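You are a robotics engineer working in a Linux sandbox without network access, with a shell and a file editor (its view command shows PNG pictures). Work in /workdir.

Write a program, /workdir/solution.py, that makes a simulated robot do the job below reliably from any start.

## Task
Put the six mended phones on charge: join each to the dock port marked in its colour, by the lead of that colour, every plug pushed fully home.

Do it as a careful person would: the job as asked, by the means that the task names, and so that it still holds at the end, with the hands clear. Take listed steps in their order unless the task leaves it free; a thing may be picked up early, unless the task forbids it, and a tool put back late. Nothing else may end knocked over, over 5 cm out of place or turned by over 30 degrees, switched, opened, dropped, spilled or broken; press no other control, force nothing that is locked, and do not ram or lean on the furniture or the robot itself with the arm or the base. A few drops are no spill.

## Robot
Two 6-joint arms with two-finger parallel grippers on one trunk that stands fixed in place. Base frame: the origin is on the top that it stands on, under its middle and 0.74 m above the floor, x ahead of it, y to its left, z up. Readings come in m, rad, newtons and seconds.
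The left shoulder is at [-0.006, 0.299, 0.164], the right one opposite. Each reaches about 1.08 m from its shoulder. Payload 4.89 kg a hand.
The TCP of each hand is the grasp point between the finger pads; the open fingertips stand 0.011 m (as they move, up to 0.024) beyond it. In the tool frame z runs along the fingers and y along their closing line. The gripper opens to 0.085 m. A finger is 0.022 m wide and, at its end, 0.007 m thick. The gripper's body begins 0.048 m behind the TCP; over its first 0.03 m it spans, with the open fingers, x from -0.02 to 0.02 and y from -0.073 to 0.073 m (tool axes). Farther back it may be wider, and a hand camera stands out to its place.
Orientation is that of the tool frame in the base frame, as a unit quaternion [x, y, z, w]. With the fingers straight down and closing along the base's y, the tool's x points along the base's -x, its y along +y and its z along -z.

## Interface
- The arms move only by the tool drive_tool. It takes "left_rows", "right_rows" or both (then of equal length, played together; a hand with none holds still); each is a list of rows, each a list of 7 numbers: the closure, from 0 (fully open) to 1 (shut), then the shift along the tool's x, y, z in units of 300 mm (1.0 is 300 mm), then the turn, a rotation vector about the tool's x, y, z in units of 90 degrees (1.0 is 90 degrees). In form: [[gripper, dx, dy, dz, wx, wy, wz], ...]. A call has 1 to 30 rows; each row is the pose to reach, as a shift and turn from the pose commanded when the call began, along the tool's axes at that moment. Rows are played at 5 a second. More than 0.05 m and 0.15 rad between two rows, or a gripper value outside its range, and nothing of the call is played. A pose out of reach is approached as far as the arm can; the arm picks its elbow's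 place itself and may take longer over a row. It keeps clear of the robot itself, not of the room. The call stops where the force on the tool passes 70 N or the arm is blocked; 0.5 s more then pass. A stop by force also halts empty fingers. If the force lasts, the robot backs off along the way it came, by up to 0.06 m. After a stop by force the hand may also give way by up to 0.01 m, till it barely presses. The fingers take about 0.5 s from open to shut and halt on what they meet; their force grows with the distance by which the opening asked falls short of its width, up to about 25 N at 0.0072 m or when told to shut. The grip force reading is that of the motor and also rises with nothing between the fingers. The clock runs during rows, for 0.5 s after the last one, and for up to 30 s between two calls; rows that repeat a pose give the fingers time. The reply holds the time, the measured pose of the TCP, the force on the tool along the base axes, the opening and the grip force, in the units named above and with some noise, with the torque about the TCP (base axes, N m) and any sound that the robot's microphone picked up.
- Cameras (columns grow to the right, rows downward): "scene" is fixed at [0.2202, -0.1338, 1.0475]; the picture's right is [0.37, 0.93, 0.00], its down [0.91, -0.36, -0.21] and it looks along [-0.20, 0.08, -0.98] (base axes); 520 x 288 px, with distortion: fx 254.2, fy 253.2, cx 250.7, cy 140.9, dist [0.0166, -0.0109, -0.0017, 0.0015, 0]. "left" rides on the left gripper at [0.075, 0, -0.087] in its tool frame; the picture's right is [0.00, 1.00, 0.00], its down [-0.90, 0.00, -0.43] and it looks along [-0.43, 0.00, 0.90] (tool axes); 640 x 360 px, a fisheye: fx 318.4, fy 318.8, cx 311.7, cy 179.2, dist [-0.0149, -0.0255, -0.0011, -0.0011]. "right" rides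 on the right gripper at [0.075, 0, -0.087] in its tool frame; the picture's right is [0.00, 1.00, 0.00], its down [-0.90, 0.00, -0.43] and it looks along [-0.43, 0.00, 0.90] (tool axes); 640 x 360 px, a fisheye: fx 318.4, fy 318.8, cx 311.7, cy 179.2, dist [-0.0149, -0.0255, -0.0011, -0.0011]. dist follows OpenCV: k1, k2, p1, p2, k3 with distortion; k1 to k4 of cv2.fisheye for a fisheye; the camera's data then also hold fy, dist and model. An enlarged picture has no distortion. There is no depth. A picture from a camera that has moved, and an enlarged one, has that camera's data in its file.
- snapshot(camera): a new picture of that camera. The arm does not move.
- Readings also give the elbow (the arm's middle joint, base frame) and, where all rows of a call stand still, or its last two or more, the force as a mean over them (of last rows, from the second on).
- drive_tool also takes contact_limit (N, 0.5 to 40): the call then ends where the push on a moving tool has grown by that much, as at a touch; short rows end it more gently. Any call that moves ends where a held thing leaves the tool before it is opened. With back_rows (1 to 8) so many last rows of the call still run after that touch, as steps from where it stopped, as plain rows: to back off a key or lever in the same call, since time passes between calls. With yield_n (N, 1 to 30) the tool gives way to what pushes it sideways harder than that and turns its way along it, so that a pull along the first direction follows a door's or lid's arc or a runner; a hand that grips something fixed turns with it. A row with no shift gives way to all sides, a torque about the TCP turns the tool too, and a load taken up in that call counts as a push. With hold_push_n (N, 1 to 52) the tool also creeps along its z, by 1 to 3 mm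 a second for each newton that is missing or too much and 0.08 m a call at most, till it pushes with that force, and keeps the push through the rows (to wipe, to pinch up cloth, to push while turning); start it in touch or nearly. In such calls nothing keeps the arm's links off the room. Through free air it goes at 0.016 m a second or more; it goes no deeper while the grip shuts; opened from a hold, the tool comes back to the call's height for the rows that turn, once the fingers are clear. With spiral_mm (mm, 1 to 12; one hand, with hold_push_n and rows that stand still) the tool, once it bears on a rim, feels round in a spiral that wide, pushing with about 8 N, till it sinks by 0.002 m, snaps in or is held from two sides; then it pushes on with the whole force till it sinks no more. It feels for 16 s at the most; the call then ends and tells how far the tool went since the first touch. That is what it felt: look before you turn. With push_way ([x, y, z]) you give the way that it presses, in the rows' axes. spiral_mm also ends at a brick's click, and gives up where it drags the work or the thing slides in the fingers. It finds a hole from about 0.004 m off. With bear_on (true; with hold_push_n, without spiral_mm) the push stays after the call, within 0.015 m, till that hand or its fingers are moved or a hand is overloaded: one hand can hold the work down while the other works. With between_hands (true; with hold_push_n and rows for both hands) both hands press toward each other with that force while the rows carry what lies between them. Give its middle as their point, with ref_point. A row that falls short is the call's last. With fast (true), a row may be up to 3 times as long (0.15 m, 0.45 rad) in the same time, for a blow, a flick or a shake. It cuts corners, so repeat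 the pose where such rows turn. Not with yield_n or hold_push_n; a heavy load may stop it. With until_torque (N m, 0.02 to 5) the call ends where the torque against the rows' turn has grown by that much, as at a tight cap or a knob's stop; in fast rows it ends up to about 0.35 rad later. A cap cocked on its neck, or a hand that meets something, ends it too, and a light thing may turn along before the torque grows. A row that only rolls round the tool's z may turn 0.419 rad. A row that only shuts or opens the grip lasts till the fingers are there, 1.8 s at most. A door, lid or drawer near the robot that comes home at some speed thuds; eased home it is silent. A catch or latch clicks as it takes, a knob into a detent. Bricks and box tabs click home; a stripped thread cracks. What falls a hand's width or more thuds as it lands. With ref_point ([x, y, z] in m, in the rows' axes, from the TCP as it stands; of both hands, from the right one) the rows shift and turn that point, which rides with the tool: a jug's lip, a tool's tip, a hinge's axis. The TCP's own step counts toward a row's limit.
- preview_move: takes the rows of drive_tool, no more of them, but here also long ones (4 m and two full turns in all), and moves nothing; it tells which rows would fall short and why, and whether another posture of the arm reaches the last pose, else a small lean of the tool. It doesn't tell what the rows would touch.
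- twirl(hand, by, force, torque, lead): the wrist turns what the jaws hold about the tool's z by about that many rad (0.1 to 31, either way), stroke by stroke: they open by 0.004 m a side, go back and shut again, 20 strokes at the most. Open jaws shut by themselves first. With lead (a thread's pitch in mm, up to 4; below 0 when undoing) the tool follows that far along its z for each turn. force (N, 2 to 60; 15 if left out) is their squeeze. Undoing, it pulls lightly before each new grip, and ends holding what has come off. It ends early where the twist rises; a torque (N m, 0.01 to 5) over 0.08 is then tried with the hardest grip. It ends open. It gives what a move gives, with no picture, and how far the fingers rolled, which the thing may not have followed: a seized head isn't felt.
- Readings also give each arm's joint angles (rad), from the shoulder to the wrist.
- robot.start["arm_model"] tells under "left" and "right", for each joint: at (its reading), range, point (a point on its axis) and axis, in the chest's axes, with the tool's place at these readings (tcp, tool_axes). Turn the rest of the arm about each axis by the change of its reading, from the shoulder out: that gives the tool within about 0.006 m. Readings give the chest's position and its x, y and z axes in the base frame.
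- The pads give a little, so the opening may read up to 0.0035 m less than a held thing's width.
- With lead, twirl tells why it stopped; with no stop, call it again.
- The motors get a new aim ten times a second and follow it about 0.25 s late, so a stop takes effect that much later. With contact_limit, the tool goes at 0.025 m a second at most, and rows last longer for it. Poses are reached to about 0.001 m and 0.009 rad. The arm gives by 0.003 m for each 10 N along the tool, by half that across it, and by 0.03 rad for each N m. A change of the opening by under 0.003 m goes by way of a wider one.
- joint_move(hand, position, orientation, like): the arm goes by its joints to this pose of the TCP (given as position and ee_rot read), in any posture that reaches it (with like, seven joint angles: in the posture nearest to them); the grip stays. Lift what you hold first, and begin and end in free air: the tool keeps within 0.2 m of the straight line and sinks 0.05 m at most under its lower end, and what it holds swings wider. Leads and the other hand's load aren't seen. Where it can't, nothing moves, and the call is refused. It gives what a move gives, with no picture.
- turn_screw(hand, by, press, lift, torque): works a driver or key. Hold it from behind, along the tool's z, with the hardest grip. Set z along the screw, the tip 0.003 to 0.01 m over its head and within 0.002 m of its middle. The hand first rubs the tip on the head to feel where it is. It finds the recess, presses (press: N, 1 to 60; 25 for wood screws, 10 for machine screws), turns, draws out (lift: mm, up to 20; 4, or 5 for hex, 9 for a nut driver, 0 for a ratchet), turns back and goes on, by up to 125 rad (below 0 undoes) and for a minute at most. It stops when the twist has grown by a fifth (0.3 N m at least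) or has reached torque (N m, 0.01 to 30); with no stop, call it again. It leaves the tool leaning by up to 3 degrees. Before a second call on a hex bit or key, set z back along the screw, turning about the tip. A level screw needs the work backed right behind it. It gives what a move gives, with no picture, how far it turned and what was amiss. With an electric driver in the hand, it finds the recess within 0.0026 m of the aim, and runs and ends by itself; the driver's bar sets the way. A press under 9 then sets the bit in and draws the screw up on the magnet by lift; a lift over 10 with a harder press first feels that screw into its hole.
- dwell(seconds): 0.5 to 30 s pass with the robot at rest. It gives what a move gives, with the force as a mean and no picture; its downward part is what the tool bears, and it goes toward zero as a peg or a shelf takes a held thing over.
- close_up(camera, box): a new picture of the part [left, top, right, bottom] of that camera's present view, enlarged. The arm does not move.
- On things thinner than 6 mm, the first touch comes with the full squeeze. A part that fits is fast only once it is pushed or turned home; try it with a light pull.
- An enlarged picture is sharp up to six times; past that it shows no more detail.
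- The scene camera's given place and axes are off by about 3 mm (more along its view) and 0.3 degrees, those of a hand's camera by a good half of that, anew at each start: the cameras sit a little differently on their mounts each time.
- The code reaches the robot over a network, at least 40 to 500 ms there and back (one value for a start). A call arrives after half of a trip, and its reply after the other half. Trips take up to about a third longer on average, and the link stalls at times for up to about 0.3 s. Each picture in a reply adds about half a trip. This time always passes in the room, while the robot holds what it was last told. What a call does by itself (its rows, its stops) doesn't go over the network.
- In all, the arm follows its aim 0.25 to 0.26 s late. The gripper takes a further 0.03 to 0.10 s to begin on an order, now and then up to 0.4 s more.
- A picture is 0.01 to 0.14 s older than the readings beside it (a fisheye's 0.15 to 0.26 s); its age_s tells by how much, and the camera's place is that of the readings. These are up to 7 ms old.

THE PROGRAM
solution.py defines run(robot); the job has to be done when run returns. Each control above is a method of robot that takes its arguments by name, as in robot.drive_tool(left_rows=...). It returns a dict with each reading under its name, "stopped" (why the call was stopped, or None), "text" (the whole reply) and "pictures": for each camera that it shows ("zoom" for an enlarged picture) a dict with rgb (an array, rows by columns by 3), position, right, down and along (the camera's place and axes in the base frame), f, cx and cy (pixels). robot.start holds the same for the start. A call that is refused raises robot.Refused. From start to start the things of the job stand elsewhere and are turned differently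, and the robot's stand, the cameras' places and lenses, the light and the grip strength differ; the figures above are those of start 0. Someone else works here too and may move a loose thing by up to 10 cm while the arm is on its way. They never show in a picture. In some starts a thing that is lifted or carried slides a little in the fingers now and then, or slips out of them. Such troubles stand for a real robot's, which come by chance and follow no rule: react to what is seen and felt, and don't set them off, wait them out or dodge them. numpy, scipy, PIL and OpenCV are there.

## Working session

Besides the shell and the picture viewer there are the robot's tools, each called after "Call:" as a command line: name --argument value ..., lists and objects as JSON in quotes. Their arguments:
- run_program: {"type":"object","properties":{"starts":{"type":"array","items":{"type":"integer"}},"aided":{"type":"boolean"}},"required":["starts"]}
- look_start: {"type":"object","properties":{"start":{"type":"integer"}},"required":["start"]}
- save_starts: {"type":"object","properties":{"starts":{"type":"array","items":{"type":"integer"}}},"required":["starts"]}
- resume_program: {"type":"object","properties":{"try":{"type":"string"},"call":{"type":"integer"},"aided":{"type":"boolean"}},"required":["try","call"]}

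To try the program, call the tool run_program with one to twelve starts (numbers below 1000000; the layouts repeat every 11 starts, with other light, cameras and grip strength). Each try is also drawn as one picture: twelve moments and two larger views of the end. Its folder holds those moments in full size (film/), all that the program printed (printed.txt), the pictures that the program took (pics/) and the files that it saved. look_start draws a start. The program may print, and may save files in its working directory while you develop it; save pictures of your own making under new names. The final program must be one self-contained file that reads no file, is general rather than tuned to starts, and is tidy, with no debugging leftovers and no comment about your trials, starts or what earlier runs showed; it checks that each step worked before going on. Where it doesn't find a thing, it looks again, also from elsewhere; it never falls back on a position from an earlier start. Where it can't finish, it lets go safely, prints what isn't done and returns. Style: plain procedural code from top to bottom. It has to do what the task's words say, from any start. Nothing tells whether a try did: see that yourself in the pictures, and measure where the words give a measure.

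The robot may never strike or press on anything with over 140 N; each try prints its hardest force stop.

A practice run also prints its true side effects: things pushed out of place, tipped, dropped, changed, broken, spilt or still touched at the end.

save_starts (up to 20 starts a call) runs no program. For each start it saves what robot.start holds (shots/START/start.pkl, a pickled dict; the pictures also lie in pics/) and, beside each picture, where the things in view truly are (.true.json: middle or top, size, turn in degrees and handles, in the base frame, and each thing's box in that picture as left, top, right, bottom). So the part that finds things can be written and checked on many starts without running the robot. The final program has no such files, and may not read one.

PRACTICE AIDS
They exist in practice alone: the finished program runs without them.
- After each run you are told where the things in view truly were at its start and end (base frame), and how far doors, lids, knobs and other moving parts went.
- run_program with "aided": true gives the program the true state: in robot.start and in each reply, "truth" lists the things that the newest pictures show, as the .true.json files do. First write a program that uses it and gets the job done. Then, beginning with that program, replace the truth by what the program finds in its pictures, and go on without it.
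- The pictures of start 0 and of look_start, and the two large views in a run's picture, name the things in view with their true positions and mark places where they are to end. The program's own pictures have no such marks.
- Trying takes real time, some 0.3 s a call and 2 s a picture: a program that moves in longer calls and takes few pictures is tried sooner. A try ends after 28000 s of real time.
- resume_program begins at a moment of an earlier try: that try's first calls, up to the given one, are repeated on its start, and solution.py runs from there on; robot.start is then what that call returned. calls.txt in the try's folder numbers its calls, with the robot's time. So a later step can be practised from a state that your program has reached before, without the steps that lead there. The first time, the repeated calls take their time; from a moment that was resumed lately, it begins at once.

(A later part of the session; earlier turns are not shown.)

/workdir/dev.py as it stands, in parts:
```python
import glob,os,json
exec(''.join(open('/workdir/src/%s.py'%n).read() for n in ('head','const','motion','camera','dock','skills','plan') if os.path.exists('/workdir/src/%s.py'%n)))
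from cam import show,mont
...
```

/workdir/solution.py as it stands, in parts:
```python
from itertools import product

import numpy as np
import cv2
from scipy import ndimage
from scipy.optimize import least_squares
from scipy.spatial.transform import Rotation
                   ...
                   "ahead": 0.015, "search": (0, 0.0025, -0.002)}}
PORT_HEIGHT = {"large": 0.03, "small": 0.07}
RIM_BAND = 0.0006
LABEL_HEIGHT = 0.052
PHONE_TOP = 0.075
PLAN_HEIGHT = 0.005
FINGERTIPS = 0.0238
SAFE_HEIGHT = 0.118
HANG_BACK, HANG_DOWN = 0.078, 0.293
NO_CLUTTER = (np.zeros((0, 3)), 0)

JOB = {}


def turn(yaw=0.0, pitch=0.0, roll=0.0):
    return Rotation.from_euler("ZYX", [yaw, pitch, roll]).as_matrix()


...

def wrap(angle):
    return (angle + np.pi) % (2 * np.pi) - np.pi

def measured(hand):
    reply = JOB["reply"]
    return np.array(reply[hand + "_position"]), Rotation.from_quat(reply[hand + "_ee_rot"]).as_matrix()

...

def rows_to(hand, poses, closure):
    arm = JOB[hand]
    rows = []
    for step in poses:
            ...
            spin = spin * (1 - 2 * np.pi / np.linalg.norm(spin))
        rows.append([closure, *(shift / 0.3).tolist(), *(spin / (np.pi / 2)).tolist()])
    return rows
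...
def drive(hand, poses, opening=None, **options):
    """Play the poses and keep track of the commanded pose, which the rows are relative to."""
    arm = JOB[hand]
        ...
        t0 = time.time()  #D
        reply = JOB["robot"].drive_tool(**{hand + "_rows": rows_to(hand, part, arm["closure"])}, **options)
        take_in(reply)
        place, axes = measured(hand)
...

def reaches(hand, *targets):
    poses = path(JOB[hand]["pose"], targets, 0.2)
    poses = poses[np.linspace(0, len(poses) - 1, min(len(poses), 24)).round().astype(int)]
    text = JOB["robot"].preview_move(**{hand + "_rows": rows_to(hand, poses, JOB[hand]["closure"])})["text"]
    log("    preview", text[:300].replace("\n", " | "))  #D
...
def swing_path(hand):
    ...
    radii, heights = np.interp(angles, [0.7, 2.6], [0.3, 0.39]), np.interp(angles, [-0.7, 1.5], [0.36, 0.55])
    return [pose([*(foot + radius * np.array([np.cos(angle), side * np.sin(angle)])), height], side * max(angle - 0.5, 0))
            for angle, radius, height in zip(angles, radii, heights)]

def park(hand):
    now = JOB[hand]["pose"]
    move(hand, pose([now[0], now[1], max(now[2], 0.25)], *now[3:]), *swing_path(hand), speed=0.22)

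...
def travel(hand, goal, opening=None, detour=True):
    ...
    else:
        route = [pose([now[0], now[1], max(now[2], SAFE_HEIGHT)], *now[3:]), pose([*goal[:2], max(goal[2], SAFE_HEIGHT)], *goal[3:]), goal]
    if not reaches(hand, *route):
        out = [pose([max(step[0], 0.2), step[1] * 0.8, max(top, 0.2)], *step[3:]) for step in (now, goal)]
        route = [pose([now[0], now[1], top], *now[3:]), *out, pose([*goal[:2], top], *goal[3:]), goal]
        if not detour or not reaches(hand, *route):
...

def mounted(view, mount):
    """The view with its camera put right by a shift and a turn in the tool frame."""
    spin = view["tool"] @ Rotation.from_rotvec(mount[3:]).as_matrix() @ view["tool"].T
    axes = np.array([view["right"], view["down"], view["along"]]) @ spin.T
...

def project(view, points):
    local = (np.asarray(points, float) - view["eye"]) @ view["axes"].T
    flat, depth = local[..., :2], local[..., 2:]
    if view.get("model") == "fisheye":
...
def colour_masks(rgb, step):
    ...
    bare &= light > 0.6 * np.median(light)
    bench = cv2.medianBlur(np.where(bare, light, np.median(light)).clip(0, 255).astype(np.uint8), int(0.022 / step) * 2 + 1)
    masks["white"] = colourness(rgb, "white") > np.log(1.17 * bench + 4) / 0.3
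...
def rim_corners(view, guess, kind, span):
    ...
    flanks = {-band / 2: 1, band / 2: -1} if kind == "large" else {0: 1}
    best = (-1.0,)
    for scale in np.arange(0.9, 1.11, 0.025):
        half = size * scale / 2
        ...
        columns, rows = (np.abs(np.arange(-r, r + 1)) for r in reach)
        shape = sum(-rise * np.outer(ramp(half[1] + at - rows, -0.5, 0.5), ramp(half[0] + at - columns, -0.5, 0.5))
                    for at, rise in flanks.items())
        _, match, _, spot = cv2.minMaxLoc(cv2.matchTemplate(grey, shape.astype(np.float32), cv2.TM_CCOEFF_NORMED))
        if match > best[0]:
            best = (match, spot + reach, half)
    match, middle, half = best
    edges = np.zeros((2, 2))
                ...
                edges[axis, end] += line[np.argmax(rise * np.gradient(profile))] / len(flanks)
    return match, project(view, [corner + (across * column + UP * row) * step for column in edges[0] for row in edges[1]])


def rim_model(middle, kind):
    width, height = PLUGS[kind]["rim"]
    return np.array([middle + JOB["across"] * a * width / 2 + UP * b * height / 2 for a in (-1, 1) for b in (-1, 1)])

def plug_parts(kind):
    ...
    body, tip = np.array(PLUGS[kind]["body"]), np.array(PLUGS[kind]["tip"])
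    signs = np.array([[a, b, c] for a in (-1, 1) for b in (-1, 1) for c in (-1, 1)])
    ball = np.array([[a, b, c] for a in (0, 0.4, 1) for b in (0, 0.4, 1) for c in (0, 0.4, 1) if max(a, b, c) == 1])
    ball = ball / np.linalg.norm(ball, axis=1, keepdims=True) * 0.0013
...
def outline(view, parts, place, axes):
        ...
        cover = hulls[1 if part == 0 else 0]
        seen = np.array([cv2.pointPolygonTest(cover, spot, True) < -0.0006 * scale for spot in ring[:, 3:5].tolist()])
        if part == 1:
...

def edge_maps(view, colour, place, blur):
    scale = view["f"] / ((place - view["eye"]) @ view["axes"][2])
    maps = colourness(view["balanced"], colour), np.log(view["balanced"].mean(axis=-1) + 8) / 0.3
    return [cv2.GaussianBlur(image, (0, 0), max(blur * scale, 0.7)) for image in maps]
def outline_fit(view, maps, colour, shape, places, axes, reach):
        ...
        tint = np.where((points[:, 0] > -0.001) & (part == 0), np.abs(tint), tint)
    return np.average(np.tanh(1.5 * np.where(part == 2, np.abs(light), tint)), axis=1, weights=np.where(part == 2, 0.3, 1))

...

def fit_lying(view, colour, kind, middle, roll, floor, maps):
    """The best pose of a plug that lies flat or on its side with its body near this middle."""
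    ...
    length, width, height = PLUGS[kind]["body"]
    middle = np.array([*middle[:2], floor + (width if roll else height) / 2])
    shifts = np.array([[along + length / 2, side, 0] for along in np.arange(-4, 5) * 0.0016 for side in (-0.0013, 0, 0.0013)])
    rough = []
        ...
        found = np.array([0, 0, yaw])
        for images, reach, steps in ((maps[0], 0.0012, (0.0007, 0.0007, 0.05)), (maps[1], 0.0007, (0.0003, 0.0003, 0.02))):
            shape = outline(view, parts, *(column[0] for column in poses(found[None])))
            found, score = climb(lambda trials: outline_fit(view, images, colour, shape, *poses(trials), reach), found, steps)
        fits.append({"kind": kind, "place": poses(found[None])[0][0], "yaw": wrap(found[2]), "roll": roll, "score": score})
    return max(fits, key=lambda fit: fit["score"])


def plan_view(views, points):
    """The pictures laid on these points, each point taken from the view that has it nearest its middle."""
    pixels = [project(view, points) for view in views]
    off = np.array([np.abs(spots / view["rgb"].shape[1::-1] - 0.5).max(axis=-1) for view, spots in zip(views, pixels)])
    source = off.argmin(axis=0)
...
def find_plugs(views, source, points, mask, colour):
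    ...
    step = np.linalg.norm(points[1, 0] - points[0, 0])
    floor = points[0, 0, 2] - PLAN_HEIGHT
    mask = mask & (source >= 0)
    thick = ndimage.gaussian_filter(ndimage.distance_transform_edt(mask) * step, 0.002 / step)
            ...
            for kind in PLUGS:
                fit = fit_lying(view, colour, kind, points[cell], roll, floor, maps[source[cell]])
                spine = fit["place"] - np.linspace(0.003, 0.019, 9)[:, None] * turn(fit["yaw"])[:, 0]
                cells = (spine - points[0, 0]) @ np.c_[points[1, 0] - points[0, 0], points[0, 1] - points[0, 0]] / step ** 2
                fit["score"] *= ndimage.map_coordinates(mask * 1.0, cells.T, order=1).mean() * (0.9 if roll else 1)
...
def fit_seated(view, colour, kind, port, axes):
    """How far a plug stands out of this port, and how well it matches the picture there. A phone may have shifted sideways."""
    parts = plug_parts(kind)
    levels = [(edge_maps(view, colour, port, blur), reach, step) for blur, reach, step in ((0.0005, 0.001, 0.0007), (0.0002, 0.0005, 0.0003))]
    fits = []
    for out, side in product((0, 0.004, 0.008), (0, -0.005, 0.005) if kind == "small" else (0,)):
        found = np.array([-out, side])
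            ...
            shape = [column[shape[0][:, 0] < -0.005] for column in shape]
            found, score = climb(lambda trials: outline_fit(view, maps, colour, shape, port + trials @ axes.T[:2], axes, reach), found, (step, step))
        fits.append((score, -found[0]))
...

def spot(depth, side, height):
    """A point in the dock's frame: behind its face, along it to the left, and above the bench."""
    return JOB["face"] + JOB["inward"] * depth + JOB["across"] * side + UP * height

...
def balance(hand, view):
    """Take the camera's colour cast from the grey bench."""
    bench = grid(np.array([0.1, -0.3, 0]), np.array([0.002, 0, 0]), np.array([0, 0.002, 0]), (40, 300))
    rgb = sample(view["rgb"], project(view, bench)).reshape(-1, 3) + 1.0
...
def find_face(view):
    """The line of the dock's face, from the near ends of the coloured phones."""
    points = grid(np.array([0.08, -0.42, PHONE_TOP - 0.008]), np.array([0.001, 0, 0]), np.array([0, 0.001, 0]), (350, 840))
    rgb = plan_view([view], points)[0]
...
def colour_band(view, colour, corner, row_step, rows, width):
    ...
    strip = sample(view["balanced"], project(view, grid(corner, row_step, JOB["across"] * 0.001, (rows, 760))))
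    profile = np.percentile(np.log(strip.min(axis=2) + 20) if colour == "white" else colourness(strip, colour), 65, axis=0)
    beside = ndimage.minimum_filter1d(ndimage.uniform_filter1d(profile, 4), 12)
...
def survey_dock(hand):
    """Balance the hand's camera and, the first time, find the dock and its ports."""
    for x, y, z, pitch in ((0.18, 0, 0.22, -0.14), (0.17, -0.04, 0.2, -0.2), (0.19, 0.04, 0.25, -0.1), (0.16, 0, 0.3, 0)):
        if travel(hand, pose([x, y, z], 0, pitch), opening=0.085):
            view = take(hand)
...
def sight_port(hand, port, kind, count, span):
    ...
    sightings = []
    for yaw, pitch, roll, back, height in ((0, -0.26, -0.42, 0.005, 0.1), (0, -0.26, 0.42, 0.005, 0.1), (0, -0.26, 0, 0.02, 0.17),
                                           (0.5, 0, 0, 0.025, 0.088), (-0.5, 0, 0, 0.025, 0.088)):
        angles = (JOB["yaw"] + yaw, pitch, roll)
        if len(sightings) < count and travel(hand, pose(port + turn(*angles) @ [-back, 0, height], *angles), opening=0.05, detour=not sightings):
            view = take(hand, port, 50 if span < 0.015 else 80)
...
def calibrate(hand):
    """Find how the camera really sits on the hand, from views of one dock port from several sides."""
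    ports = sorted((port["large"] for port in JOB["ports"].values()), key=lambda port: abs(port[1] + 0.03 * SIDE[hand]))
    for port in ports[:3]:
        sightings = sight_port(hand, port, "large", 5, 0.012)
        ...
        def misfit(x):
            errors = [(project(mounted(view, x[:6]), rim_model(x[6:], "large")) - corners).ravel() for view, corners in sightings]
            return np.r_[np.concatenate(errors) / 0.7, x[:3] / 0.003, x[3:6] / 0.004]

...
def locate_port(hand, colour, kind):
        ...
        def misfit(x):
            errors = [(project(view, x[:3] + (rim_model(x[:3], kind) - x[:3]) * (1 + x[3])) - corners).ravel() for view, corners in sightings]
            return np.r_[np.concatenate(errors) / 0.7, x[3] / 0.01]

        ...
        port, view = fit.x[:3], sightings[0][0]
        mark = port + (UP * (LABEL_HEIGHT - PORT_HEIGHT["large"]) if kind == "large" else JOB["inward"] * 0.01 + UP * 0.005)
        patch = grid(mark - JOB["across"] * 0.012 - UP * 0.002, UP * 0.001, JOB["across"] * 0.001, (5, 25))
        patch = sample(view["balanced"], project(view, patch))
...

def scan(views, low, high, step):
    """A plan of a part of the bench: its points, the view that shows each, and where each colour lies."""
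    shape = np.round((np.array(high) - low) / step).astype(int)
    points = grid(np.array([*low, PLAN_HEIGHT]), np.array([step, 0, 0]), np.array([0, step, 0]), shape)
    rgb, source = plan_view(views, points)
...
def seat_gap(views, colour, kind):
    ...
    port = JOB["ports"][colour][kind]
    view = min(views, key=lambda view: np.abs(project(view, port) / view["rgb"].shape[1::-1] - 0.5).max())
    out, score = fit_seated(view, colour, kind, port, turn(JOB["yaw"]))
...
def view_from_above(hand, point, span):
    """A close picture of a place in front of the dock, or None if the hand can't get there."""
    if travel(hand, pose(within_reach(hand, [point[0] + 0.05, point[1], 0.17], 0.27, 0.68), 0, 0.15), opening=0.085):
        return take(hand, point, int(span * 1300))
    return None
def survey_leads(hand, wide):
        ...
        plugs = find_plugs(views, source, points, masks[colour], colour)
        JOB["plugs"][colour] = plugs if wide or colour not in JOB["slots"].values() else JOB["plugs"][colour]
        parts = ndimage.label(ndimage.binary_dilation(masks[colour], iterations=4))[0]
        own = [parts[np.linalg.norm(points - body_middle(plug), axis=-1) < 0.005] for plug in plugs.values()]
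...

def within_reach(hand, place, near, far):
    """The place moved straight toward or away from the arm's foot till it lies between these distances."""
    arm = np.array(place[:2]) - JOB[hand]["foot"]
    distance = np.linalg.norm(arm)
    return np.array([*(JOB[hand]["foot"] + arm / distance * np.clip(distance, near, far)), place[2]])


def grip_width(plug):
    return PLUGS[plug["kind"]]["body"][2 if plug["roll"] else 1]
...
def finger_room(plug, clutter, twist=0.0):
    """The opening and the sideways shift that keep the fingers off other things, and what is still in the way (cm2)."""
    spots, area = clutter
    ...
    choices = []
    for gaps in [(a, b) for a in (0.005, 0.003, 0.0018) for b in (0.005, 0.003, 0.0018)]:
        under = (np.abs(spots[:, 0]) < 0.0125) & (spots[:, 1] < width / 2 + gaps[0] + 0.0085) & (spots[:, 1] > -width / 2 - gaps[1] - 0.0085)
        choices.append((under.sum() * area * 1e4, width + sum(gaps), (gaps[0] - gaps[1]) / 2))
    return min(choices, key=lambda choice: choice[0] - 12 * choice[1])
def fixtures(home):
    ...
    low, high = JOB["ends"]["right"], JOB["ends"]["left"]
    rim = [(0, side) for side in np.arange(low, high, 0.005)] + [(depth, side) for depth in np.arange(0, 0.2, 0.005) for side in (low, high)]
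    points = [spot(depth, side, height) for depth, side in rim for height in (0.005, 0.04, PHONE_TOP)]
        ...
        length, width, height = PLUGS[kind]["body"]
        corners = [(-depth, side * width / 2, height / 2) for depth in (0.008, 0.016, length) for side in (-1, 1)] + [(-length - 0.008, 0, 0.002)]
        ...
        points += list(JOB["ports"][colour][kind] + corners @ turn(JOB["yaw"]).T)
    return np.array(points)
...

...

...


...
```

```bash
cd /workdir && cp -r src src_026 && python - <<'E'
def edit(name, *pairs):
    s=open('src/%s.py'%name).read()
    for a,b in pairs:
        assert s.count(a)==1,(name,a,s.count(a))
        s=s.replace(a,b)
    open('src/%s.py'%name,'w').write(s)

edit('head',('from itertools import product\n','''"""Put six phones on charge: join each to the dock port of its colour with the lead of that colour.

The hand cameras find the dock, the ports and the plugs. Each lead is lifted by its large plug and laid out as a
loop before its ports, and that plug goes into the dock; leads that are in the way are first set aside. Then the
small plugs go into the phones. A plug counts as home once it is heard to snap, and all are looked at in the end.
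"""
from itertools import product
'''),('import numpy as np\nimport cv2\n','import cv2\nimport numpy as np\n'))

edit('const',('''PORT_HEIGHT = {''','''
# The dock: heights above the bench, and the width of the band round a port.
PORT_HEIGHT = {'''),('''RIM_BAND = 0.0006
LABEL_HEIGHT = 0.052
PHONE_TOP = 0.075
PLAN_HEIGHT = 0.005
FINGERTIPS = 0.0238
SAFE_HEIGHT = 0.118
HANG_BACK, HANG_DOWN = 0.078, 0.293
NO_CLUTTER = (np.zeros((0, 3)), 0)

JOB = {}''','''LABEL_HEIGHT = 0.052
PHONE_TOP = 0.075
RIM_BAND = 0.0006

PLAN_HEIGHT = 0.005                  # the level at which the bench is mapped
FINGERTIPS = 0.0238                  # how far the nearly shut fingers reach beyond the TCP
SAFE_HEIGHT = 0.118                  # the TCP's height that clears the phones
BACK_OFF = 0.009                     # the step back after a push, half of which the arm's give takes up
HANG_BACK, HANG_DOWN = 0.078, 0.293  # where the loose plug of a lead that hangs free is, from the TCP
NO_CLUTTER = (np.zeros((0, 3)), 0)

# The robot, the state of each arm, and all that has been seen and done.
JOB = {}'''))

edit('motion',('\n\ndef turn(','\n\n# Moving the arms\n\ndef turn('),
('def measured(hand):\n','def measured(hand):\n    """The TCP\'s place and axes in the newest readings."""\n'),
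('def rows_to(hand, poses, closure):\n    arm = JOB[hand]\n','def rows_to(hand, poses):\n    """The poses as rows of drive_tool."""\n    arm = JOB[hand]\n'),
('rows.append([closure, ','rows.append([arm["closure"], '),
('''    """Play the poses and keep track of the commanded pose, which the rows are relative to."""''','''    """Play the poses and keep track of the commanded pose, which the rows are relative to; whether they were
    played to the end."""'''),
('''        reply = JOB["robot"].drive_tool(**{hand + "_rows": rows_to(hand, part, arm["closure"])}, **options)
''','''        try:
            reply = JOB["robot"].drive_tool(**{hand + "_rows": rows_to(hand, part)}, **options)
        except JOB["robot"].Refused as refusal:
            print("A move was refused:", refusal)
            return False
'''),
('rows_to(hand, poses, JOB[hand]["closure"])','rows_to(hand, poses)'),
('def reaches(hand, *targets):\n','def reaches(hand, *targets):\n    """Whether the arm could follow straight lines through these poses."""\n'),
('''    return [pose([*(foot + radius * np.array([np.cos(angle), side * np.sin(angle)])), height], side * max(angle - 0.5, 0))
            for angle, radius, height in zip(angles, radii, heights)]''','''    places = np.c_[foot + radii[:, None] * np.c_[np.cos(angles), side * np.sin(angles)], heights]
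    return [pose(place, side * max(angle - 0.5, 0)) for place, angle in zip(places, angles)]'''),
('''    move(hand, pose([now[0], now[1], max(now[2], 0.25)], *now[3:]), *swing_path(hand), speed=0.22)''','''    move(hand, raised(now, max(now[2], 0.25)), *swing_path(hand), speed=0.22)'''),
('''        route = [pose([now[0], now[1], max(now[2], SAFE_HEIGHT)], *now[3:]), pose([*goal[:2], max(goal[2], SAFE_HEIGHT)], *goal[3:]), goal]''','''        route = [raised(now, max(now[2], SAFE_HEIGHT)), raised(goal, max(goal[2], SAFE_HEIGHT)), goal]'''),
('''[pose([now[0], now[1], top], *now[3:]), *out, pose([*goal[:2], top], *goal[3:]), goal]''','''[raised(now, top), *out, raised(goal, top), goal]'''),
('def wrap(angle):','''def raised(goal, height=SAFE_HEIGHT):
    return pose([*goal[:2], height], *goal[3:])


def within_reach(hand, place, near, far):
    """The place moved straight toward or away from the arm's foot till it lies between these distances."""
    arm = np.array(place[:2]) - JOB[hand]["foot"]
    distance = np.linalg.norm(arm)
    return np.array([*(JOB[hand]["foot"] + arm / distance * np.clip(distance, near, far)), place[2]])


def wrap(angle):'''))

edit('camera',('\n\ndef mounted(','\n\n# Pictures, and the ports and plugs in them\n\ndef mounted('),
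('def project(view, points):\n','def project(view, points):\n    """The pixels at which these points appear."""\n'),
('''    bench = cv2.medianBlur(np.where(bare, light, np.median(light)).clip(0, 255).astype(np.uint8), int(0.022 / step) * 2 + 1)''',
'''    bench = np.where(bare, light, np.median(light)).clip(0, 255).astype(np.uint8)
    bench = cv2.medianBlur(bench, int(0.022 / step) * 2 + 1)'''),
('''        shape = sum(-rise * np.outer(ramp(half[1] + at - rows, -0.5, 0.5), ramp(half[0] + at - columns, -0.5, 0.5))
                    for at, rise in flanks.items())
        _, match, _, spot = cv2.minMaxLoc(cv2.matchTemplate(grey, shape.astype(np.float32), cv2.TM_CCOEFF_NORMED))
        if match > best[0]:
            best = (match, spot + reach, half)
    match, middle, half = best''','''        model = sum(-rise * np.outer(ramp(half[1] + at - rows, -0.5, 0.5), ramp(half[0] + at - columns, -0.5, 0.5))
                    for at, rise in flanks.items())
        _, match, _, peak = cv2.minMaxLoc(cv2.matchTemplate(grey, model.astype(np.float32), cv2.TM_CCOEFF_NORMED))
        matches.append((match, peak + reach, half))
    match, middle, half = max(matches, key=lambda found: found[0])'''),
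('    best = (-1.0,)\n','    matches = []\n'),
('''    return match, project(view, [corner + (across * column + UP * row) * step for column in edges[0] for row in edges[1]])''',
'''    return match, project(view, [corner + (across * column + UP * row) * step for column, row in product(*edges)])'''),
('def rim_model(middle, kind):\n','def rim_model(middle, kind):\n    """The corners of a port\'s outline."""\n'),
('''    signs = np.array([[a, b, c] for a in (-1, 1) for b in (-1, 1) for c in (-1, 1)])
    ball = np.array([[a, b, c] for a in (0, 0.4, 1) for b in (0, 0.4, 1) for c in (0, 0.4, 1) if max(a, b, c) == 1])''',
'''    signs = np.array(list(product((-1, 1), repeat=3)))
    ball = np.array([way for way in product((0, 0.4, 1), repeat=3) if max(way) == 1])'''),
('''        seen = np.array([cv2.pointPolygonTest(cover, spot, True) < -0.0006 * scale for spot in ring[:, 3:5].tolist()])''',
'''        seen = np.array([cv2.pointPolygonTest(cover, pixel, True) < -0.0006 * scale for pixel in ring[:, 3:5].tolist()])'''),
('def edge_maps(view, colour, place, blur):\n','def edge_maps(view, colour, place, blur):\n    """The picture\'s colourness and log brightness, blurred over that distance at this place."""\n'),
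('''    return np.average(np.tanh(1.5 * np.where(part == 2, np.abs(light), tint)), axis=1, weights=np.where(part == 2, 0.3, 1))''',
'''    contrast = np.tanh(1.5 * np.where(part == 2, np.abs(light), tint))
    return np.average(contrast, axis=1, weights=np.where(part == 2, 0.3, 1))'''),
('''    shifts = np.array([[along + length / 2, side, 0] for along in np.arange(-4, 5) * 0.0016 for side in (-0.0013, 0, 0.0013)])''',
'''    shifts = np.array(list(product(np.arange(-4, 5) * 0.0016 + length / 2, (-0.0013, 0, 0.0013), [0])))'''),
('''        for images, reach, steps in ((maps[0], 0.0012, (0.0007, 0.0007, 0.05)), (maps[1], 0.0007, (0.0003, 0.0003, 0.02))):
            shape = outline(view, parts, *(column[0] for column in poses(found[None])))
            found, score = climb(lambda trials: outline_fit(view, images, colour, shape, *poses(trials), reach), found, steps)
        fits.append({"kind": kind, "place": poses(found[None])[0][0], "yaw": wrap(found[2]), "roll": roll, "score": score})''',
'''        for images, reach, steps in zip(maps, (0.0012, 0.0007), ((0.0007, 0.0007, 0.05), (0.0003, 0.0003, 0.02))):
            shape = outline(view, parts, *(column[0] for column in poses(found[None])))
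            found, score = climb(lambda trials: outline_fit(view, images, colour, shape, *poses(trials), reach),
                                 found, steps)
        place = poses(found[None])[0][0]
        fits.append({"kind": kind, "place": place, "yaw": wrap(found[2]), "roll": roll, "score": score})'''),
('''    off = np.array([np.abs(spots / view["rgb"].shape[1::-1] - 0.5).max(axis=-1) for view, spots in zip(views, pixels)])''',
'''    off = np.array([off_middle(view, spots) for view, spots in zip(views, pixels)])'''),
('def plan_view(','''def off_middle(view, pixels):
    """How far these pixels lie from the picture's middle; 0.5 at its edge."""
    return np.abs(pixels / view["rgb"].shape[1::-1] - 0.5).max(axis=-1)


def plan_view('''),
('''    floor = points[0, 0, 2] - PLAN_HEIGHT
''','''    to_cells = np.c_[points[1, 0] - points[0, 0], points[0, 1] - points[0, 0]] / step ** 2
'''),
('''points[cell], roll, floor, maps[source[cell]])''','''points[cell], roll, maps[source[cell]])'''),
('def fit_lying(view, colour, kind, middle, roll, floor, maps):','def fit_lying(view, colour, kind, middle, roll, maps):'),
('floor + (width if roll else height) / 2','(width if roll else height) / 2'),
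('''(spine - points[0, 0]) @ np.c_[points[1, 0] - points[0, 0], points[0, 1] - points[0, 0]] / step ** 2''','''(spine - points[0, 0]) @ to_cells'''),
('''    """How far a plug stands out of this port, and how well it matches the picture there. A phone may have shifted sideways."""
    parts = plug_parts(kind)
    levels = [(edge_maps(view, colour, port, blur), reach, step) for blur, reach, step in ((0.0005, 0.001, 0.0007), (0.0002, 0.0005, 0.0003))]''',
'''    """How far a plug stands out of this port, and how well it matches the picture there. A phone may have
    shifted sideways."""
    parts = plug_parts(kind)
    levels = [(edge_maps(view, colour, port, blur), reach, step)
              for blur, reach, step in ((0.0005, 0.001, 0.0007), (0.0002, 0.0005, 0.0003))]'''),
('''            found, score = climb(lambda trials: outline_fit(view, maps, colour, shape, port + trials @ axes.T[:2], axes, reach), found, (step, step))''',
'''            found, score = climb(
                lambda trials: outline_fit(view, maps, colour, shape, port + trials @ axes.T[:2], axes, reach),
                found, (step, step))'''))

edit('dock',('\n\ndef spot(','\n\n# The dock and its ports\n\ndef spot('),
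('''    points = grid(np.array([0.08, -0.42, PHONE_TOP - 0.008]), np.array([0.001, 0, 0]), np.array([0, 0.001, 0]), (350, 840))''',
'''    points = grid(np.array([0.08, -0.42, PHONE_TOP - 0.008]), *np.eye(3)[:2] * 0.001, (350, 840))'''),
('''grid(np.array([0.1, -0.3, 0]), np.array([0.002, 0, 0]), np.array([0, 0.002, 0]), (40, 300))''','''grid(np.array([0.1, -0.3, 0]), *np.eye(3)[:2] * 0.002, (40, 300))'''),
('''    profile = np.percentile(np.log(strip.min(axis=2) + 20) if colour == "white" else colourness(strip, colour), 65, axis=0)''',
'''    strip = np.log(strip.min(axis=2) + 20) if colour == "white" else colourness(strip, colour)
    profile = np.percentile(strip, 65, axis=0)'''),
('''    for x, y, z, pitch in ((0.18, 0, 0.22, -0.14), (0.17, -0.04, 0.2, -0.2), (0.19, 0.04, 0.25, -0.1), (0.16, 0, 0.3, 0)):
        if travel(hand, pose([x, y, z], 0, pitch), opening=0.085):''',
'''    stands = (0.18, 0, 0.22, -0.14), (0.17, -0.04, 0.2, -0.2), (0.19, 0.04, 0.25, -0.1), (0.16, 0, 0.3, 0)
    for x, y, z, pitch in stands:
        if travel(hand, pose([x, y, z], 0, pitch), opening=0.085):'''),
('''    for yaw, pitch, roll, back, height in ((0, -0.26, -0.42, 0.005, 0.1), (0, -0.26, 0.42, 0.005, 0.1), (0, -0.26, 0, 0.02, 0.17),
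                                           (0.5, 0, 0, 0.025, 0.088), (-0.5, 0, 0, 0.025, 0.088)):
        angles = (JOB["yaw"] + yaw, pitch, roll)
        if len(sightings) < count and travel(hand, pose(port + turn(*angles) @ [-back, 0, height], *angles), opening=0.05, detour=not sightings):''',
'''    stands = ((0, -0.26, -0.42, 0.005, 0.1), (0, -0.26, 0.42, 0.005, 0.1), (0, -0.26, 0, 0.02, 0.17),
              (0.5, 0, 0, 0.025, 0.088), (-0.5, 0, 0, 0.025, 0.088))
    for yaw, pitch, roll, back, height in stands:
        angles = (JOB["yaw"] + yaw, pitch, roll)
        goal = pose(port + turn(*angles) @ [-back, 0, height], *angles)
        if len(sightings) < count and travel(hand, goal, opening=0.05, detour=not sightings):'''),
('''    ports = sorted((port["large"] for port in JOB["ports"].values()), key=lambda port: abs(port[1] + 0.03 * SIDE[hand]))
    for port in ports[:3]:''','''    ports = [port["large"] for port in JOB["ports"].values()]
    for port in sorted(ports, key=lambda port: abs(port[1] + 0.03 * SIDE[hand]))[:3]:'''),
('''            errors = [(project(mounted(view, x[:6]), rim_model(x[6:], "large")) - corners).ravel() for view, corners in sightings]
            return np.r_[np.concatenate(errors) / 0.7, x[:3] / 0.003, x[3:6] / 0.004]''',
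'''            model = rim_model(x[6:], "large")
            errors = [project(mounted(view, x[:6]), model) - corners for view, corners in sightings]
            return np.r_[np.ravel(errors) / 0.7, x[:3] / 0.003, x[3:6] / 0.004]'''),
('''            errors = [(project(view, x[:3] + (rim_model(x[:3], kind) - x[:3]) * (1 + x[3])) - corners).ravel() for view, corners in sightings]
            return np.r_[np.concatenate(errors) / 0.7, x[3] / 0.01]''',
'''            model = x[:3] + (rim_model(x[:3], kind) - x[:3]) * (1 + x[3])
            errors = [project(view, model) - corners for view, corners in sightings]
            return np.r_[np.ravel(errors) / 0.7, x[3] / 0.01]'''),
('''        mark = port + (UP * (LABEL_HEIGHT - PORT_HEIGHT["large"]) if kind == "large" else JOB["inward"] * 0.01 + UP * 0.005)
''','''        to_label, to_phone = UP * (LABEL_HEIGHT - PORT_HEIGHT["large"]), JOB["inward"] * 0.01 + UP * 0.005
        mark = port + (to_label if kind == "large" else to_phone)
'''))

edit('skills',('\n\ndef scan(','\n\n# Looking over the bench\n\ndef scan('),
('np.array([step, 0, 0]), np.array([0, step, 0]), shape)','*np.eye(3)[:2] * step, shape)'),
('''np.abs(project(view, port) / view["rgb"].shape[1::-1] - 0.5).max())''','''off_middle(view, project(view, port)))'''),
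('''    if travel(hand, pose(within_reach(hand, [point[0] + 0.05, point[1], 0.17], 0.27, 0.68), 0, 0.15), opening=0.085):
''','''    place = within_reach(hand, [point[0] + 0.05, point[1], 0.17], 0.27, 0.68)
    if travel(hand, pose(place, 0, 0.15), opening=0.085):
'''),
('''        JOB["plugs"][colour] = plugs if wide or colour not in JOB["slots"].values() else JOB["plugs"][colour]
''','''        if wide or colour not in JOB["slots"].values():
            JOB["plugs"][colour] = plugs
'''),
('''def within_reach(hand, place, near, far):
    """The place moved straight toward or away from the arm's foot till it lies between these distances."""
    arm = np.array(place[:2]) - JOB[hand]["foot"]
    distance = np.linalg.norm(arm)
    return np.array([*(JOB[hand]["foot"] + arm / distance * np.clip(distance, near, far)), place[2]])


''','''# Handling a plug

'''),
('''    """The opening and the sideways shift that keep the fingers off other things, and what is still in the way (cm2)."""''',
'''    """What stays in the fingers' way (cm2) with the best opening and sideways shift, and those two."""'''),
('''    for gaps in [(a, b) for a in (0.005, 0.003, 0.0018) for b in (0.005, 0.003, 0.0018)]:
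        under = (np.abs(spots[:, 0]) < 0.0125) & (spots[:, 1] < width / 2 + gaps[0] + 0.0085) & (spots[:, 1] > -width / 2 - gaps[1] - 0.0085)
''','''    for gaps in product((0.005, 0.003, 0.0018), repeat=2):
        left, right = width / 2 + np.array(gaps) + 0.0085
        under = (np.abs(spots[:, 0]) < 0.0125) & (spots[:, 1] < left) & (spots[:, 1] > -right)
'''),
('''    rim = [(0, side) for side in np.arange(low, high, 0.005)] + [(depth, side) for depth in np.arange(0, 0.2, 0.005) for side in (low, high)]''',
'''    rim = [*product([0], np.arange(low, high, 0.005)), *product(np.arange(0, 0.2, 0.005), (low, high))]'''),
('''        corners = [(-depth, side * width / 2, height / 2) for depth in (0.008, 0.016, length) for side in (-1, 1)] + [(-length - 0.008, 0, 0.002)]
        corners += [(-length - depth, 0, 0.007 - PORT_HEIGHT[kind]) for depth in (0.014, 0.022, 0.03) if kind == "large"]
''','''        corners = [*product((-0.008, -0.016, -length), (-width / 2, width / 2), [height / 2]), (-length - 0.008, 0, 0.002)]
        if kind == "large":
            corners += [(-length - depth, 0, 0.007 - PORT_HEIGHT[kind]) for depth in (0.014, 0.022, 0.03)]
'''),
('''    links = np.maximum(np.abs(along) - np.interp(above, [0.015, 0.019], [0.011, 0.0135]),
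                       np.abs(across) - np.interp(above, [0, 0.019, 0.047, 0.093], [*(opening / 2 + np.array([0.008, 0.013, 0.03])), 0.068]))
    body = np.maximum(np.abs(along) - np.interp(above, [0.048, 0.06, 0.08, 0.095], [0.011, 0.02, 0.02, 0.04]), np.abs(across) - opening / 2 - 0.012)
''','''    spread = [*(opening / 2 + np.array([0.008, 0.013, 0.03])), 0.068]
    links = np.maximum(np.abs(along) - np.interp(above, [0.015, 0.019], [0.011, 0.0135]),
                       np.abs(across) - np.interp(above, [0, 0.019, 0.047, 0.093], spread))
    body = np.maximum(np.abs(along) - np.interp(above, [0.048, 0.06, 0.08, 0.095], [0.011, 0.02, 0.02, 0.04]),
                      np.abs(across) - opening / 2 - 0.012)
'''),
('''    for pitch, roll in ((0, 0), (-0.15, 0), (0.15, 0), (-0.3, 0), (0.3, 0), (0, 0.1), (0, -0.1), (-0.45, 0), (0.6, 0)):
''','''    leans = (0, 0), (-0.15, 0), (0.15, 0), (-0.3, 0), (0.3, 0), (0, 0.1), (0, -0.1), (-0.45, 0), (0.6, 0)
    for pitch, roll in leans:
'''),
('''def raised(goal, height=SAFE_HEIGHT):
    return pose([*goal[:2], height], *goal[3:])


''',''),
('''        offset = turn(*goal[3:]).T @ (grip_point(plug) - place) * [1, 0, 1] + turn(0, -goal[4])[:, 0] * PLUGS[plug["kind"]]["ahead"]
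        tip = grip_point(plug) + turn(goal[3])[:, 0] * (PLUGS[plug["kind"]]["ahead"] + PLUGS[plug["kind"]]["tip"][0])
        JOB["held"] = {"colour": colour, "kind": plug["kind"], "width": grip_width(plug), "roll": plug["roll"], "offset": offset,
                       "pitch": -goal[4], "spot": (tip, goal[3])}''',
'''        ahead, length = PLUGS[plug["kind"]]["ahead"], PLUGS[plug["kind"]]["tip"][0]
        offset = turn(*goal[3:]).T @ (grip_point(plug) - place) * [1, 0, 1] + turn(0, -goal[4])[:, 0] * ahead
        tip = grip_point(plug) + turn(goal[3])[:, 0] * (ahead + length)
        JOB["held"] = {"colour": colour, "kind": plug["kind"], "width": grip_width(plug), "roll": plug["roll"],
                       "offset": offset, "pitch": -goal[4], "spot": (tip, goal[3])}'''),
('''            return seize(hand, colour, plug, grip[0]) and move(hand, raised(grip[0], grip[0][2] + 0.02), speed=0.05) and holding(hand)''',
'''            lifted = raised(grip[0], grip[0][2] + 0.02)
            return seize(hand, colour, plug, grip[0]) and move(hand, lifted, speed=0.05) and holding(hand)'''),
('def seated(colour, kind):\n','def seated(colour, kind):\n    """The pose of a plug that is in its port."""\n'),
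('''    let_go(hand, 0.004)
    del JOB["ajar"]''','''    let_go(hand, BACK_OFF)
    del JOB["ajar"]'''),
('''                let_go(hand, 0.004)
''','''                let_go(hand, BACK_OFF)
'''),
('''pose(JOB["inward"] * 0.004), speed=0.02)''','''pose(JOB["inward"] * BACK_OFF), speed=0.02)'''),
('''                push(hand, 22)
''','''                push(hand, 20)
'''),
('max(reached(), 0) + 0.008)','max(reached(), 0) + 0.012)'),
('def expect(colour, kind, tip, yaw):\n','def expect(colour, kind, tip, yaw):\n    """Note where to look for a plug that was laid down."""\n'),
('''    loose_tip = loose_tip - JOB["inward"] * 0.022 - curl * np.interp((loose_tip - held_tip) @ curl, [-0.04, 0.04, 0.07], [0.05, 0.027, 0])
''','''    drawn = np.interp((loose_tip - held_tip) @ curl, [-0.04, 0.04, 0.07], [0.05, 0.031, 0])
    loose_tip = loose_tip - JOB["inward"] * 0.022 - curl * drawn
'''))

s=open('src/plan.py').read(); s=s[:s.index('def lever(')]; open('src/plan.py','w').write(s)
edit('plan',('\n\ndef begin(robot):\n','\n\n# The order of the work\n\ndef begin(robot):\n    """Set up the job\'s state and leave the bench to the left arm."""\n'),
('''        JOB[hand]["lens"] = dict(lens, eye=axes.T @ (lens["position"] - place), axes=np.array([lens["right"], lens["down"], lens["along"]]) @ axes)''',
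'''        JOB[hand]["lens"] = dict(lens, eye=axes.T @ (lens["position"] - place),
                                 axes=np.array([lens["right"], lens["down"], lens["along"]]) @ axes)'''),
('''    return [{colour: {other for other in waiting if other != colour and test(other, *lane(colour))} for colour in waiting}
            for test in (lies_in, nests_in)]''','''    return [{colour: {other for other in waiting if other != colour and test(other, *lane(colour))}
             for colour in waiting} for test in (lies_in, nests_in)]'''),
('''    """How hard it is for this hand to take that plug and bring it to the dock; 30 or more where it can't or needn't."""''',
'''    """How hard it is for this hand to bring that plug to the dock; 30 or more where it can't or needn't."""'''),
('''    cost = 2 * strain(hand, grip_point(plug)) + 30 * strain(hand, port - JOB["inward"] * 0.045) + 2.5 * tried + 0.6 * (hand != JOB["out"])
''','''    cost = 2 * strain(hand, grip_point(plug)) + 30 * strain(hand, port - JOB["inward"] * 0.045)
    cost += 2.5 * tried + 0.6 * (hand != JOB["out"])
'''),
('''        return 20 * laid_without(lying, first, {pick[1] for pick in picks}) - sum(2 + costs[pick] for pick in picks) - 2 * far

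    options = [[None] + [min(picks, key=costs.get) for hand in SIDE if (picks := [pick for pick in costs if pick[:2] == (hand, colour)])]
               for colour in lying if colour not in JOB["slots"].values()]
    return [pick for pick in max(product(*options), key=worth) if pick]''',
'''        gain = 20 * laid_without(lying, first, {pick[1] for pick in picks})
        return gain - sum(2 + costs[pick] for pick in picks) - 2 * far

    def cheapest(colour):
        by_hand = [[pick for pick in costs if pick[:2] == (hand, colour)] for hand in SIDE]
        return [min(picks, key=costs.get) for picks in by_hand if picks]

    options = [[None, *cheapest(colour)] for colour in lying if colour not in JOB["slots"].values()]
    return [pick for pick in max(product(*options), key=worth) if pick]'''),
('''            steps.append((cost + (20 + 3 * hindered if hindered else 0), hand, colour, kind, "port"))
        else:
            steps.append((cost + (kind == "small") * (80 + 60 * abs(gap(colour)) + 20 * ((colour, "large") not in JOB["home"])), hand, colour, kind, "port"))
''','''            cost += 20 + 3 * hindered if hindered else 0
        elif kind == "small":
            cost += 80 + 60 * abs(gap(colour)) + 20 * ((colour, "large") not in JOB["home"])
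        steps.append((cost, hand, colour, kind, "port"))
'''),
('def do_step(hand, colour, kind, goal):\n','def do_step(hand, colour, kind, goal):\n    """Take the plug and bring it to its port, or set its lead aside; whether that worked."""\n'),
('turn(2.1 * JOB["lays"][colour])','turn(-2.1 * JOB["curl"] * JOB["lays"][colour])'),
('''        if JOB.get("relay", {}).get(colour, 99) <= len(JOB["home"]): del JOB["relay"][colour]; plug = None  #D
''',''),
('''        if len(JOB["home"]) == 6 and JOB.get("lever"): lever(*JOB.pop("lever"))  #D
''',''),
('''        if free and JOB["lays"][colour] < 4 and (not handy(plug) or sum(JOB["failures"].get(pick, 0) for pick in tried) > 3):''',
'''        failures = sum(JOB["failures"].get(pick, 0) for pick in tried)
        if free and JOB["lays"][colour] < 4 and (not handy(plug) or failures > 3):'''),
('''    return [colour for colour in COLOURS if not JOB["plugs"][colour] and not any((colour, kind) in JOB["home"] for kind in PLUGS)]''',
'''    plugged = {colour for colour, _ in JOB["home"]}
    return [colour for colour in COLOURS if not JOB["plugs"][colour] and colour not in plugged]'''),
('''    if prepare("left"):
''','''    if prepare("left") or prepare("right"):
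'''),
('''    now = JOB[JOB["out"]]["pose"]
    move(JOB["out"], raised(now, max(now[2], 0.2)), pose([0.25, 0.1 * SIDE[JOB["out"]], 0.3]), opening=0.085)
    missing = [f"{colour} {kind} plug" for colour, kind in product(COLOURS, PLUGS) if (colour, kind) not in JOB["home"] - set(JOB["ajar"])]
''','''    hand = JOB["out"]
    now = JOB[hand]["pose"]
    move(hand, raised(now, max(now[2], 0.2)), pose([0.25, 0.1 * SIDE[hand], 0.3]), opening=0.085)
    home = JOB["home"] - set(JOB["ajar"])
    missing = [f"{colour} {kind} plug" for colour, kind in product(COLOURS, PLUGS) if (colour, kind) not in home]
'''))
E
./build.sh final; awk 'length>120{print FILENAME":"NR": "length}' solution.py; python -m pyflakes solution.py; ./build.sh
```

```text
1293 solution.py
solution.py:742: 123
1327 solution.py
python3.13: No module named pyflakes
```

```bash
cd /workdir && python - <<'E'
s=open('src/skills.py').read()
a='''        corners = [*product((-0.008, -0.016, -length), (-width / 2, width / 2), [height / 2]), (-length - 0.008, 0, 0.002)]
'''
b='''        corners = list(product((-0.008, -0.016, -length), (-width / 2, width / 2), [height / 2]))
        corners.append((-length - 0.008, 0, 0.002))
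'''
assert a in s; open('src/skills.py','w').write(s.replace(a,b))
E
cat > chk.py <<'E'
import ast,builtins,symtable,re
src=open('solution.py').read(); top=symtable.symtable(src,'s','exec')
defined={s.get_name() for s in top.get_symbols() if s.is_assigned() or s.is_imported()}
used=set()
def walk(t):
    for s in t.get_symbols():
        if s.is_global() and s.is_referenced():
            used.add(s.get_name())
            if s.get_name() not in defined and not hasattr(builtins,s.get_name()): print('undefined',s.get_name(),t.get_name())
        if t.get_type()=='function' and s.is_local() and not s.is_referenced() and s.get_name() not in ('_','.0') and not any(s.get_name() in [x.get_name() for x in c.get_symbols()] for c in t.get_children()): print('unused local',s.get_name(),t.get_name())
    for c in t.get_children(): walk(c)
walk(top); print('unused',defined-used-{'run'})
print('long',[i+1 for i,l in enumerate(src.split('\n')) if len(l)>120 and not l.endswith('#D')])
E
./build.sh final; python chk.py; ./build.sh; python chk.py
python - <<'E'
# old and new perception must agree on saved views
import glob,pickle,numpy as np,cv2
def load(d):
    g={}; exec(''.join(open('/workdir/%s/%s.py'%(d,n)).read() for n in ('head','const','motion','camera','dock','skills','plan')),g); g['log']=lambda *a:0
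    g['JOB'].update(across=np.array([0,1.,0]),inward=np.array([1.,0,0]),yaw=0.,face=np.array([0.2197,0,0]),home=set(),ends={'left':.3,'right':-.3}); return g
def ldv(n):
    c=pickle.load(open('/workdir/runs/026_start48/v%03d.pkl'%n,'rb')); c['rgb']=cv2.imdecode(c['png'],1)[...,::-1].copy(); c['balanced']=(c['rgb']/c['cast']).astype(np.float32); return c
for d in ('src_026','src'):
    g=load(d); v=ldv(1); print(g['find_face'](v),g['find_ports'](v),g['JOB']['face'],g['JOB']['ports']['white'])
    print(g['rim_corners'](ldv(31),np.array([.2197,.192,.03]),'large',0.008))
    p,c=g['find_near'](ldv(33),'yellow','large',np.array([.193,.268,0]),0.04); print(p,g['finger_room'](p,c)); print(list(g['grasps'](p,c,{('red','large')}))[:2])
E
```

```text
1294 solution.py
unused local done path
unused local line take_in
unused local middle rim_model
unused local width rim_model
unused local height rim_model
unused local at outline
unused local cover outline
unused local blur edge_maps
unused local scale edge_maps
unused local points plan_view
unused local model misfit
unused local model misfit
unused local waiting obstacles
unused local test obstacles
unused local first laid_without
unused local aside laid_without
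unused local hand free_slots
unused local cheapest to_set_aside
unused local colour cheapest
unused local hand cheapest
unused local plugged lost
unused local home run
unused set()
long []
1328 solution.py
unused local done path
unused local line take_in
unused local middle rim_model
unused local width rim_model
unused local height rim_model
unused local at outline
unused local cover outline
unused local blur edge_maps
unused local scale edge_maps
unused local points plan_view
unused local model misfit
unused local model misfit
unused local colour truth_of
unused local kind truth_of
unused local waiting obstacles
unused local test obstacles
unused local first laid_without
unused local aside laid_without
unused local hand free_slots
unused local cheapest to_set_aside
unused local colour cheapest
unused local hand cheapest
unused local plugged lost
unused local home run
unused set()
long []
True True [0.2226 0.     0.    ] {'large': array([ 0.2231, -0.073 ,  0.03  ]), 'small': array([ 0.2234, -0.115 ,  0.07  ])}
(0.89225834608078, array([[296.201 , 304.8733],
       [271.961 , 340.3947],
       [420.9606, 324.72  ],
       [398.7853, 361.5878]]))
{'kind': 'large', 'place': array([0.2034, 0.2729, 0.0045]), 'yaw': np.float64(0.414098775598299), 'roll': 0.0, 'score': np.float64(0.8551715395029854)} (np.float64(0.0), np.float64(0.025800000000000003), 0.0)
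[(array([0.1874, 0.2659, 0.0241, 0.2641, 0.    , 0.    ]), np.float64(0.029386515179366385)), (array([ 0.1842,  0.2645,  0.0255,  0.4141, -0.15  ,  0.    ]), np.float64(0.025800000000000003))]
True True [0.2226 0.     0.    ] {'large': array([ 0.2231, -0.073 ,  0.03  ]), 'small': array([ 0.2234, -0.115 ,  0.07  ])}
(0.89225834608078, array([[296.201 , 304.8733],
       [271.961 , 340.3947],
       [420.9606, 324.72  ],
       [398.7853, 361.5878]]))
{'kind': 'large', 'place': array([0.2034, 0.2729, 0.0045]), 'yaw': np.float64(0.414098775598299), 'roll': 0.0, 'score': np.float64(0.8551715395029854)} (np.float64(0.0), np.float64(0.025800000000000003), 0.0)
[(array([0.1874, 0.2659, 0.0241, 0.2641, 0.    , 0.    ]), np.float64(0.029386515179366385)), (array([ 0.1842,  0.2645,  0.0255,  0.4141, -0.15  ,  0.    ]), np.float64(0.025800000000000003))]
```

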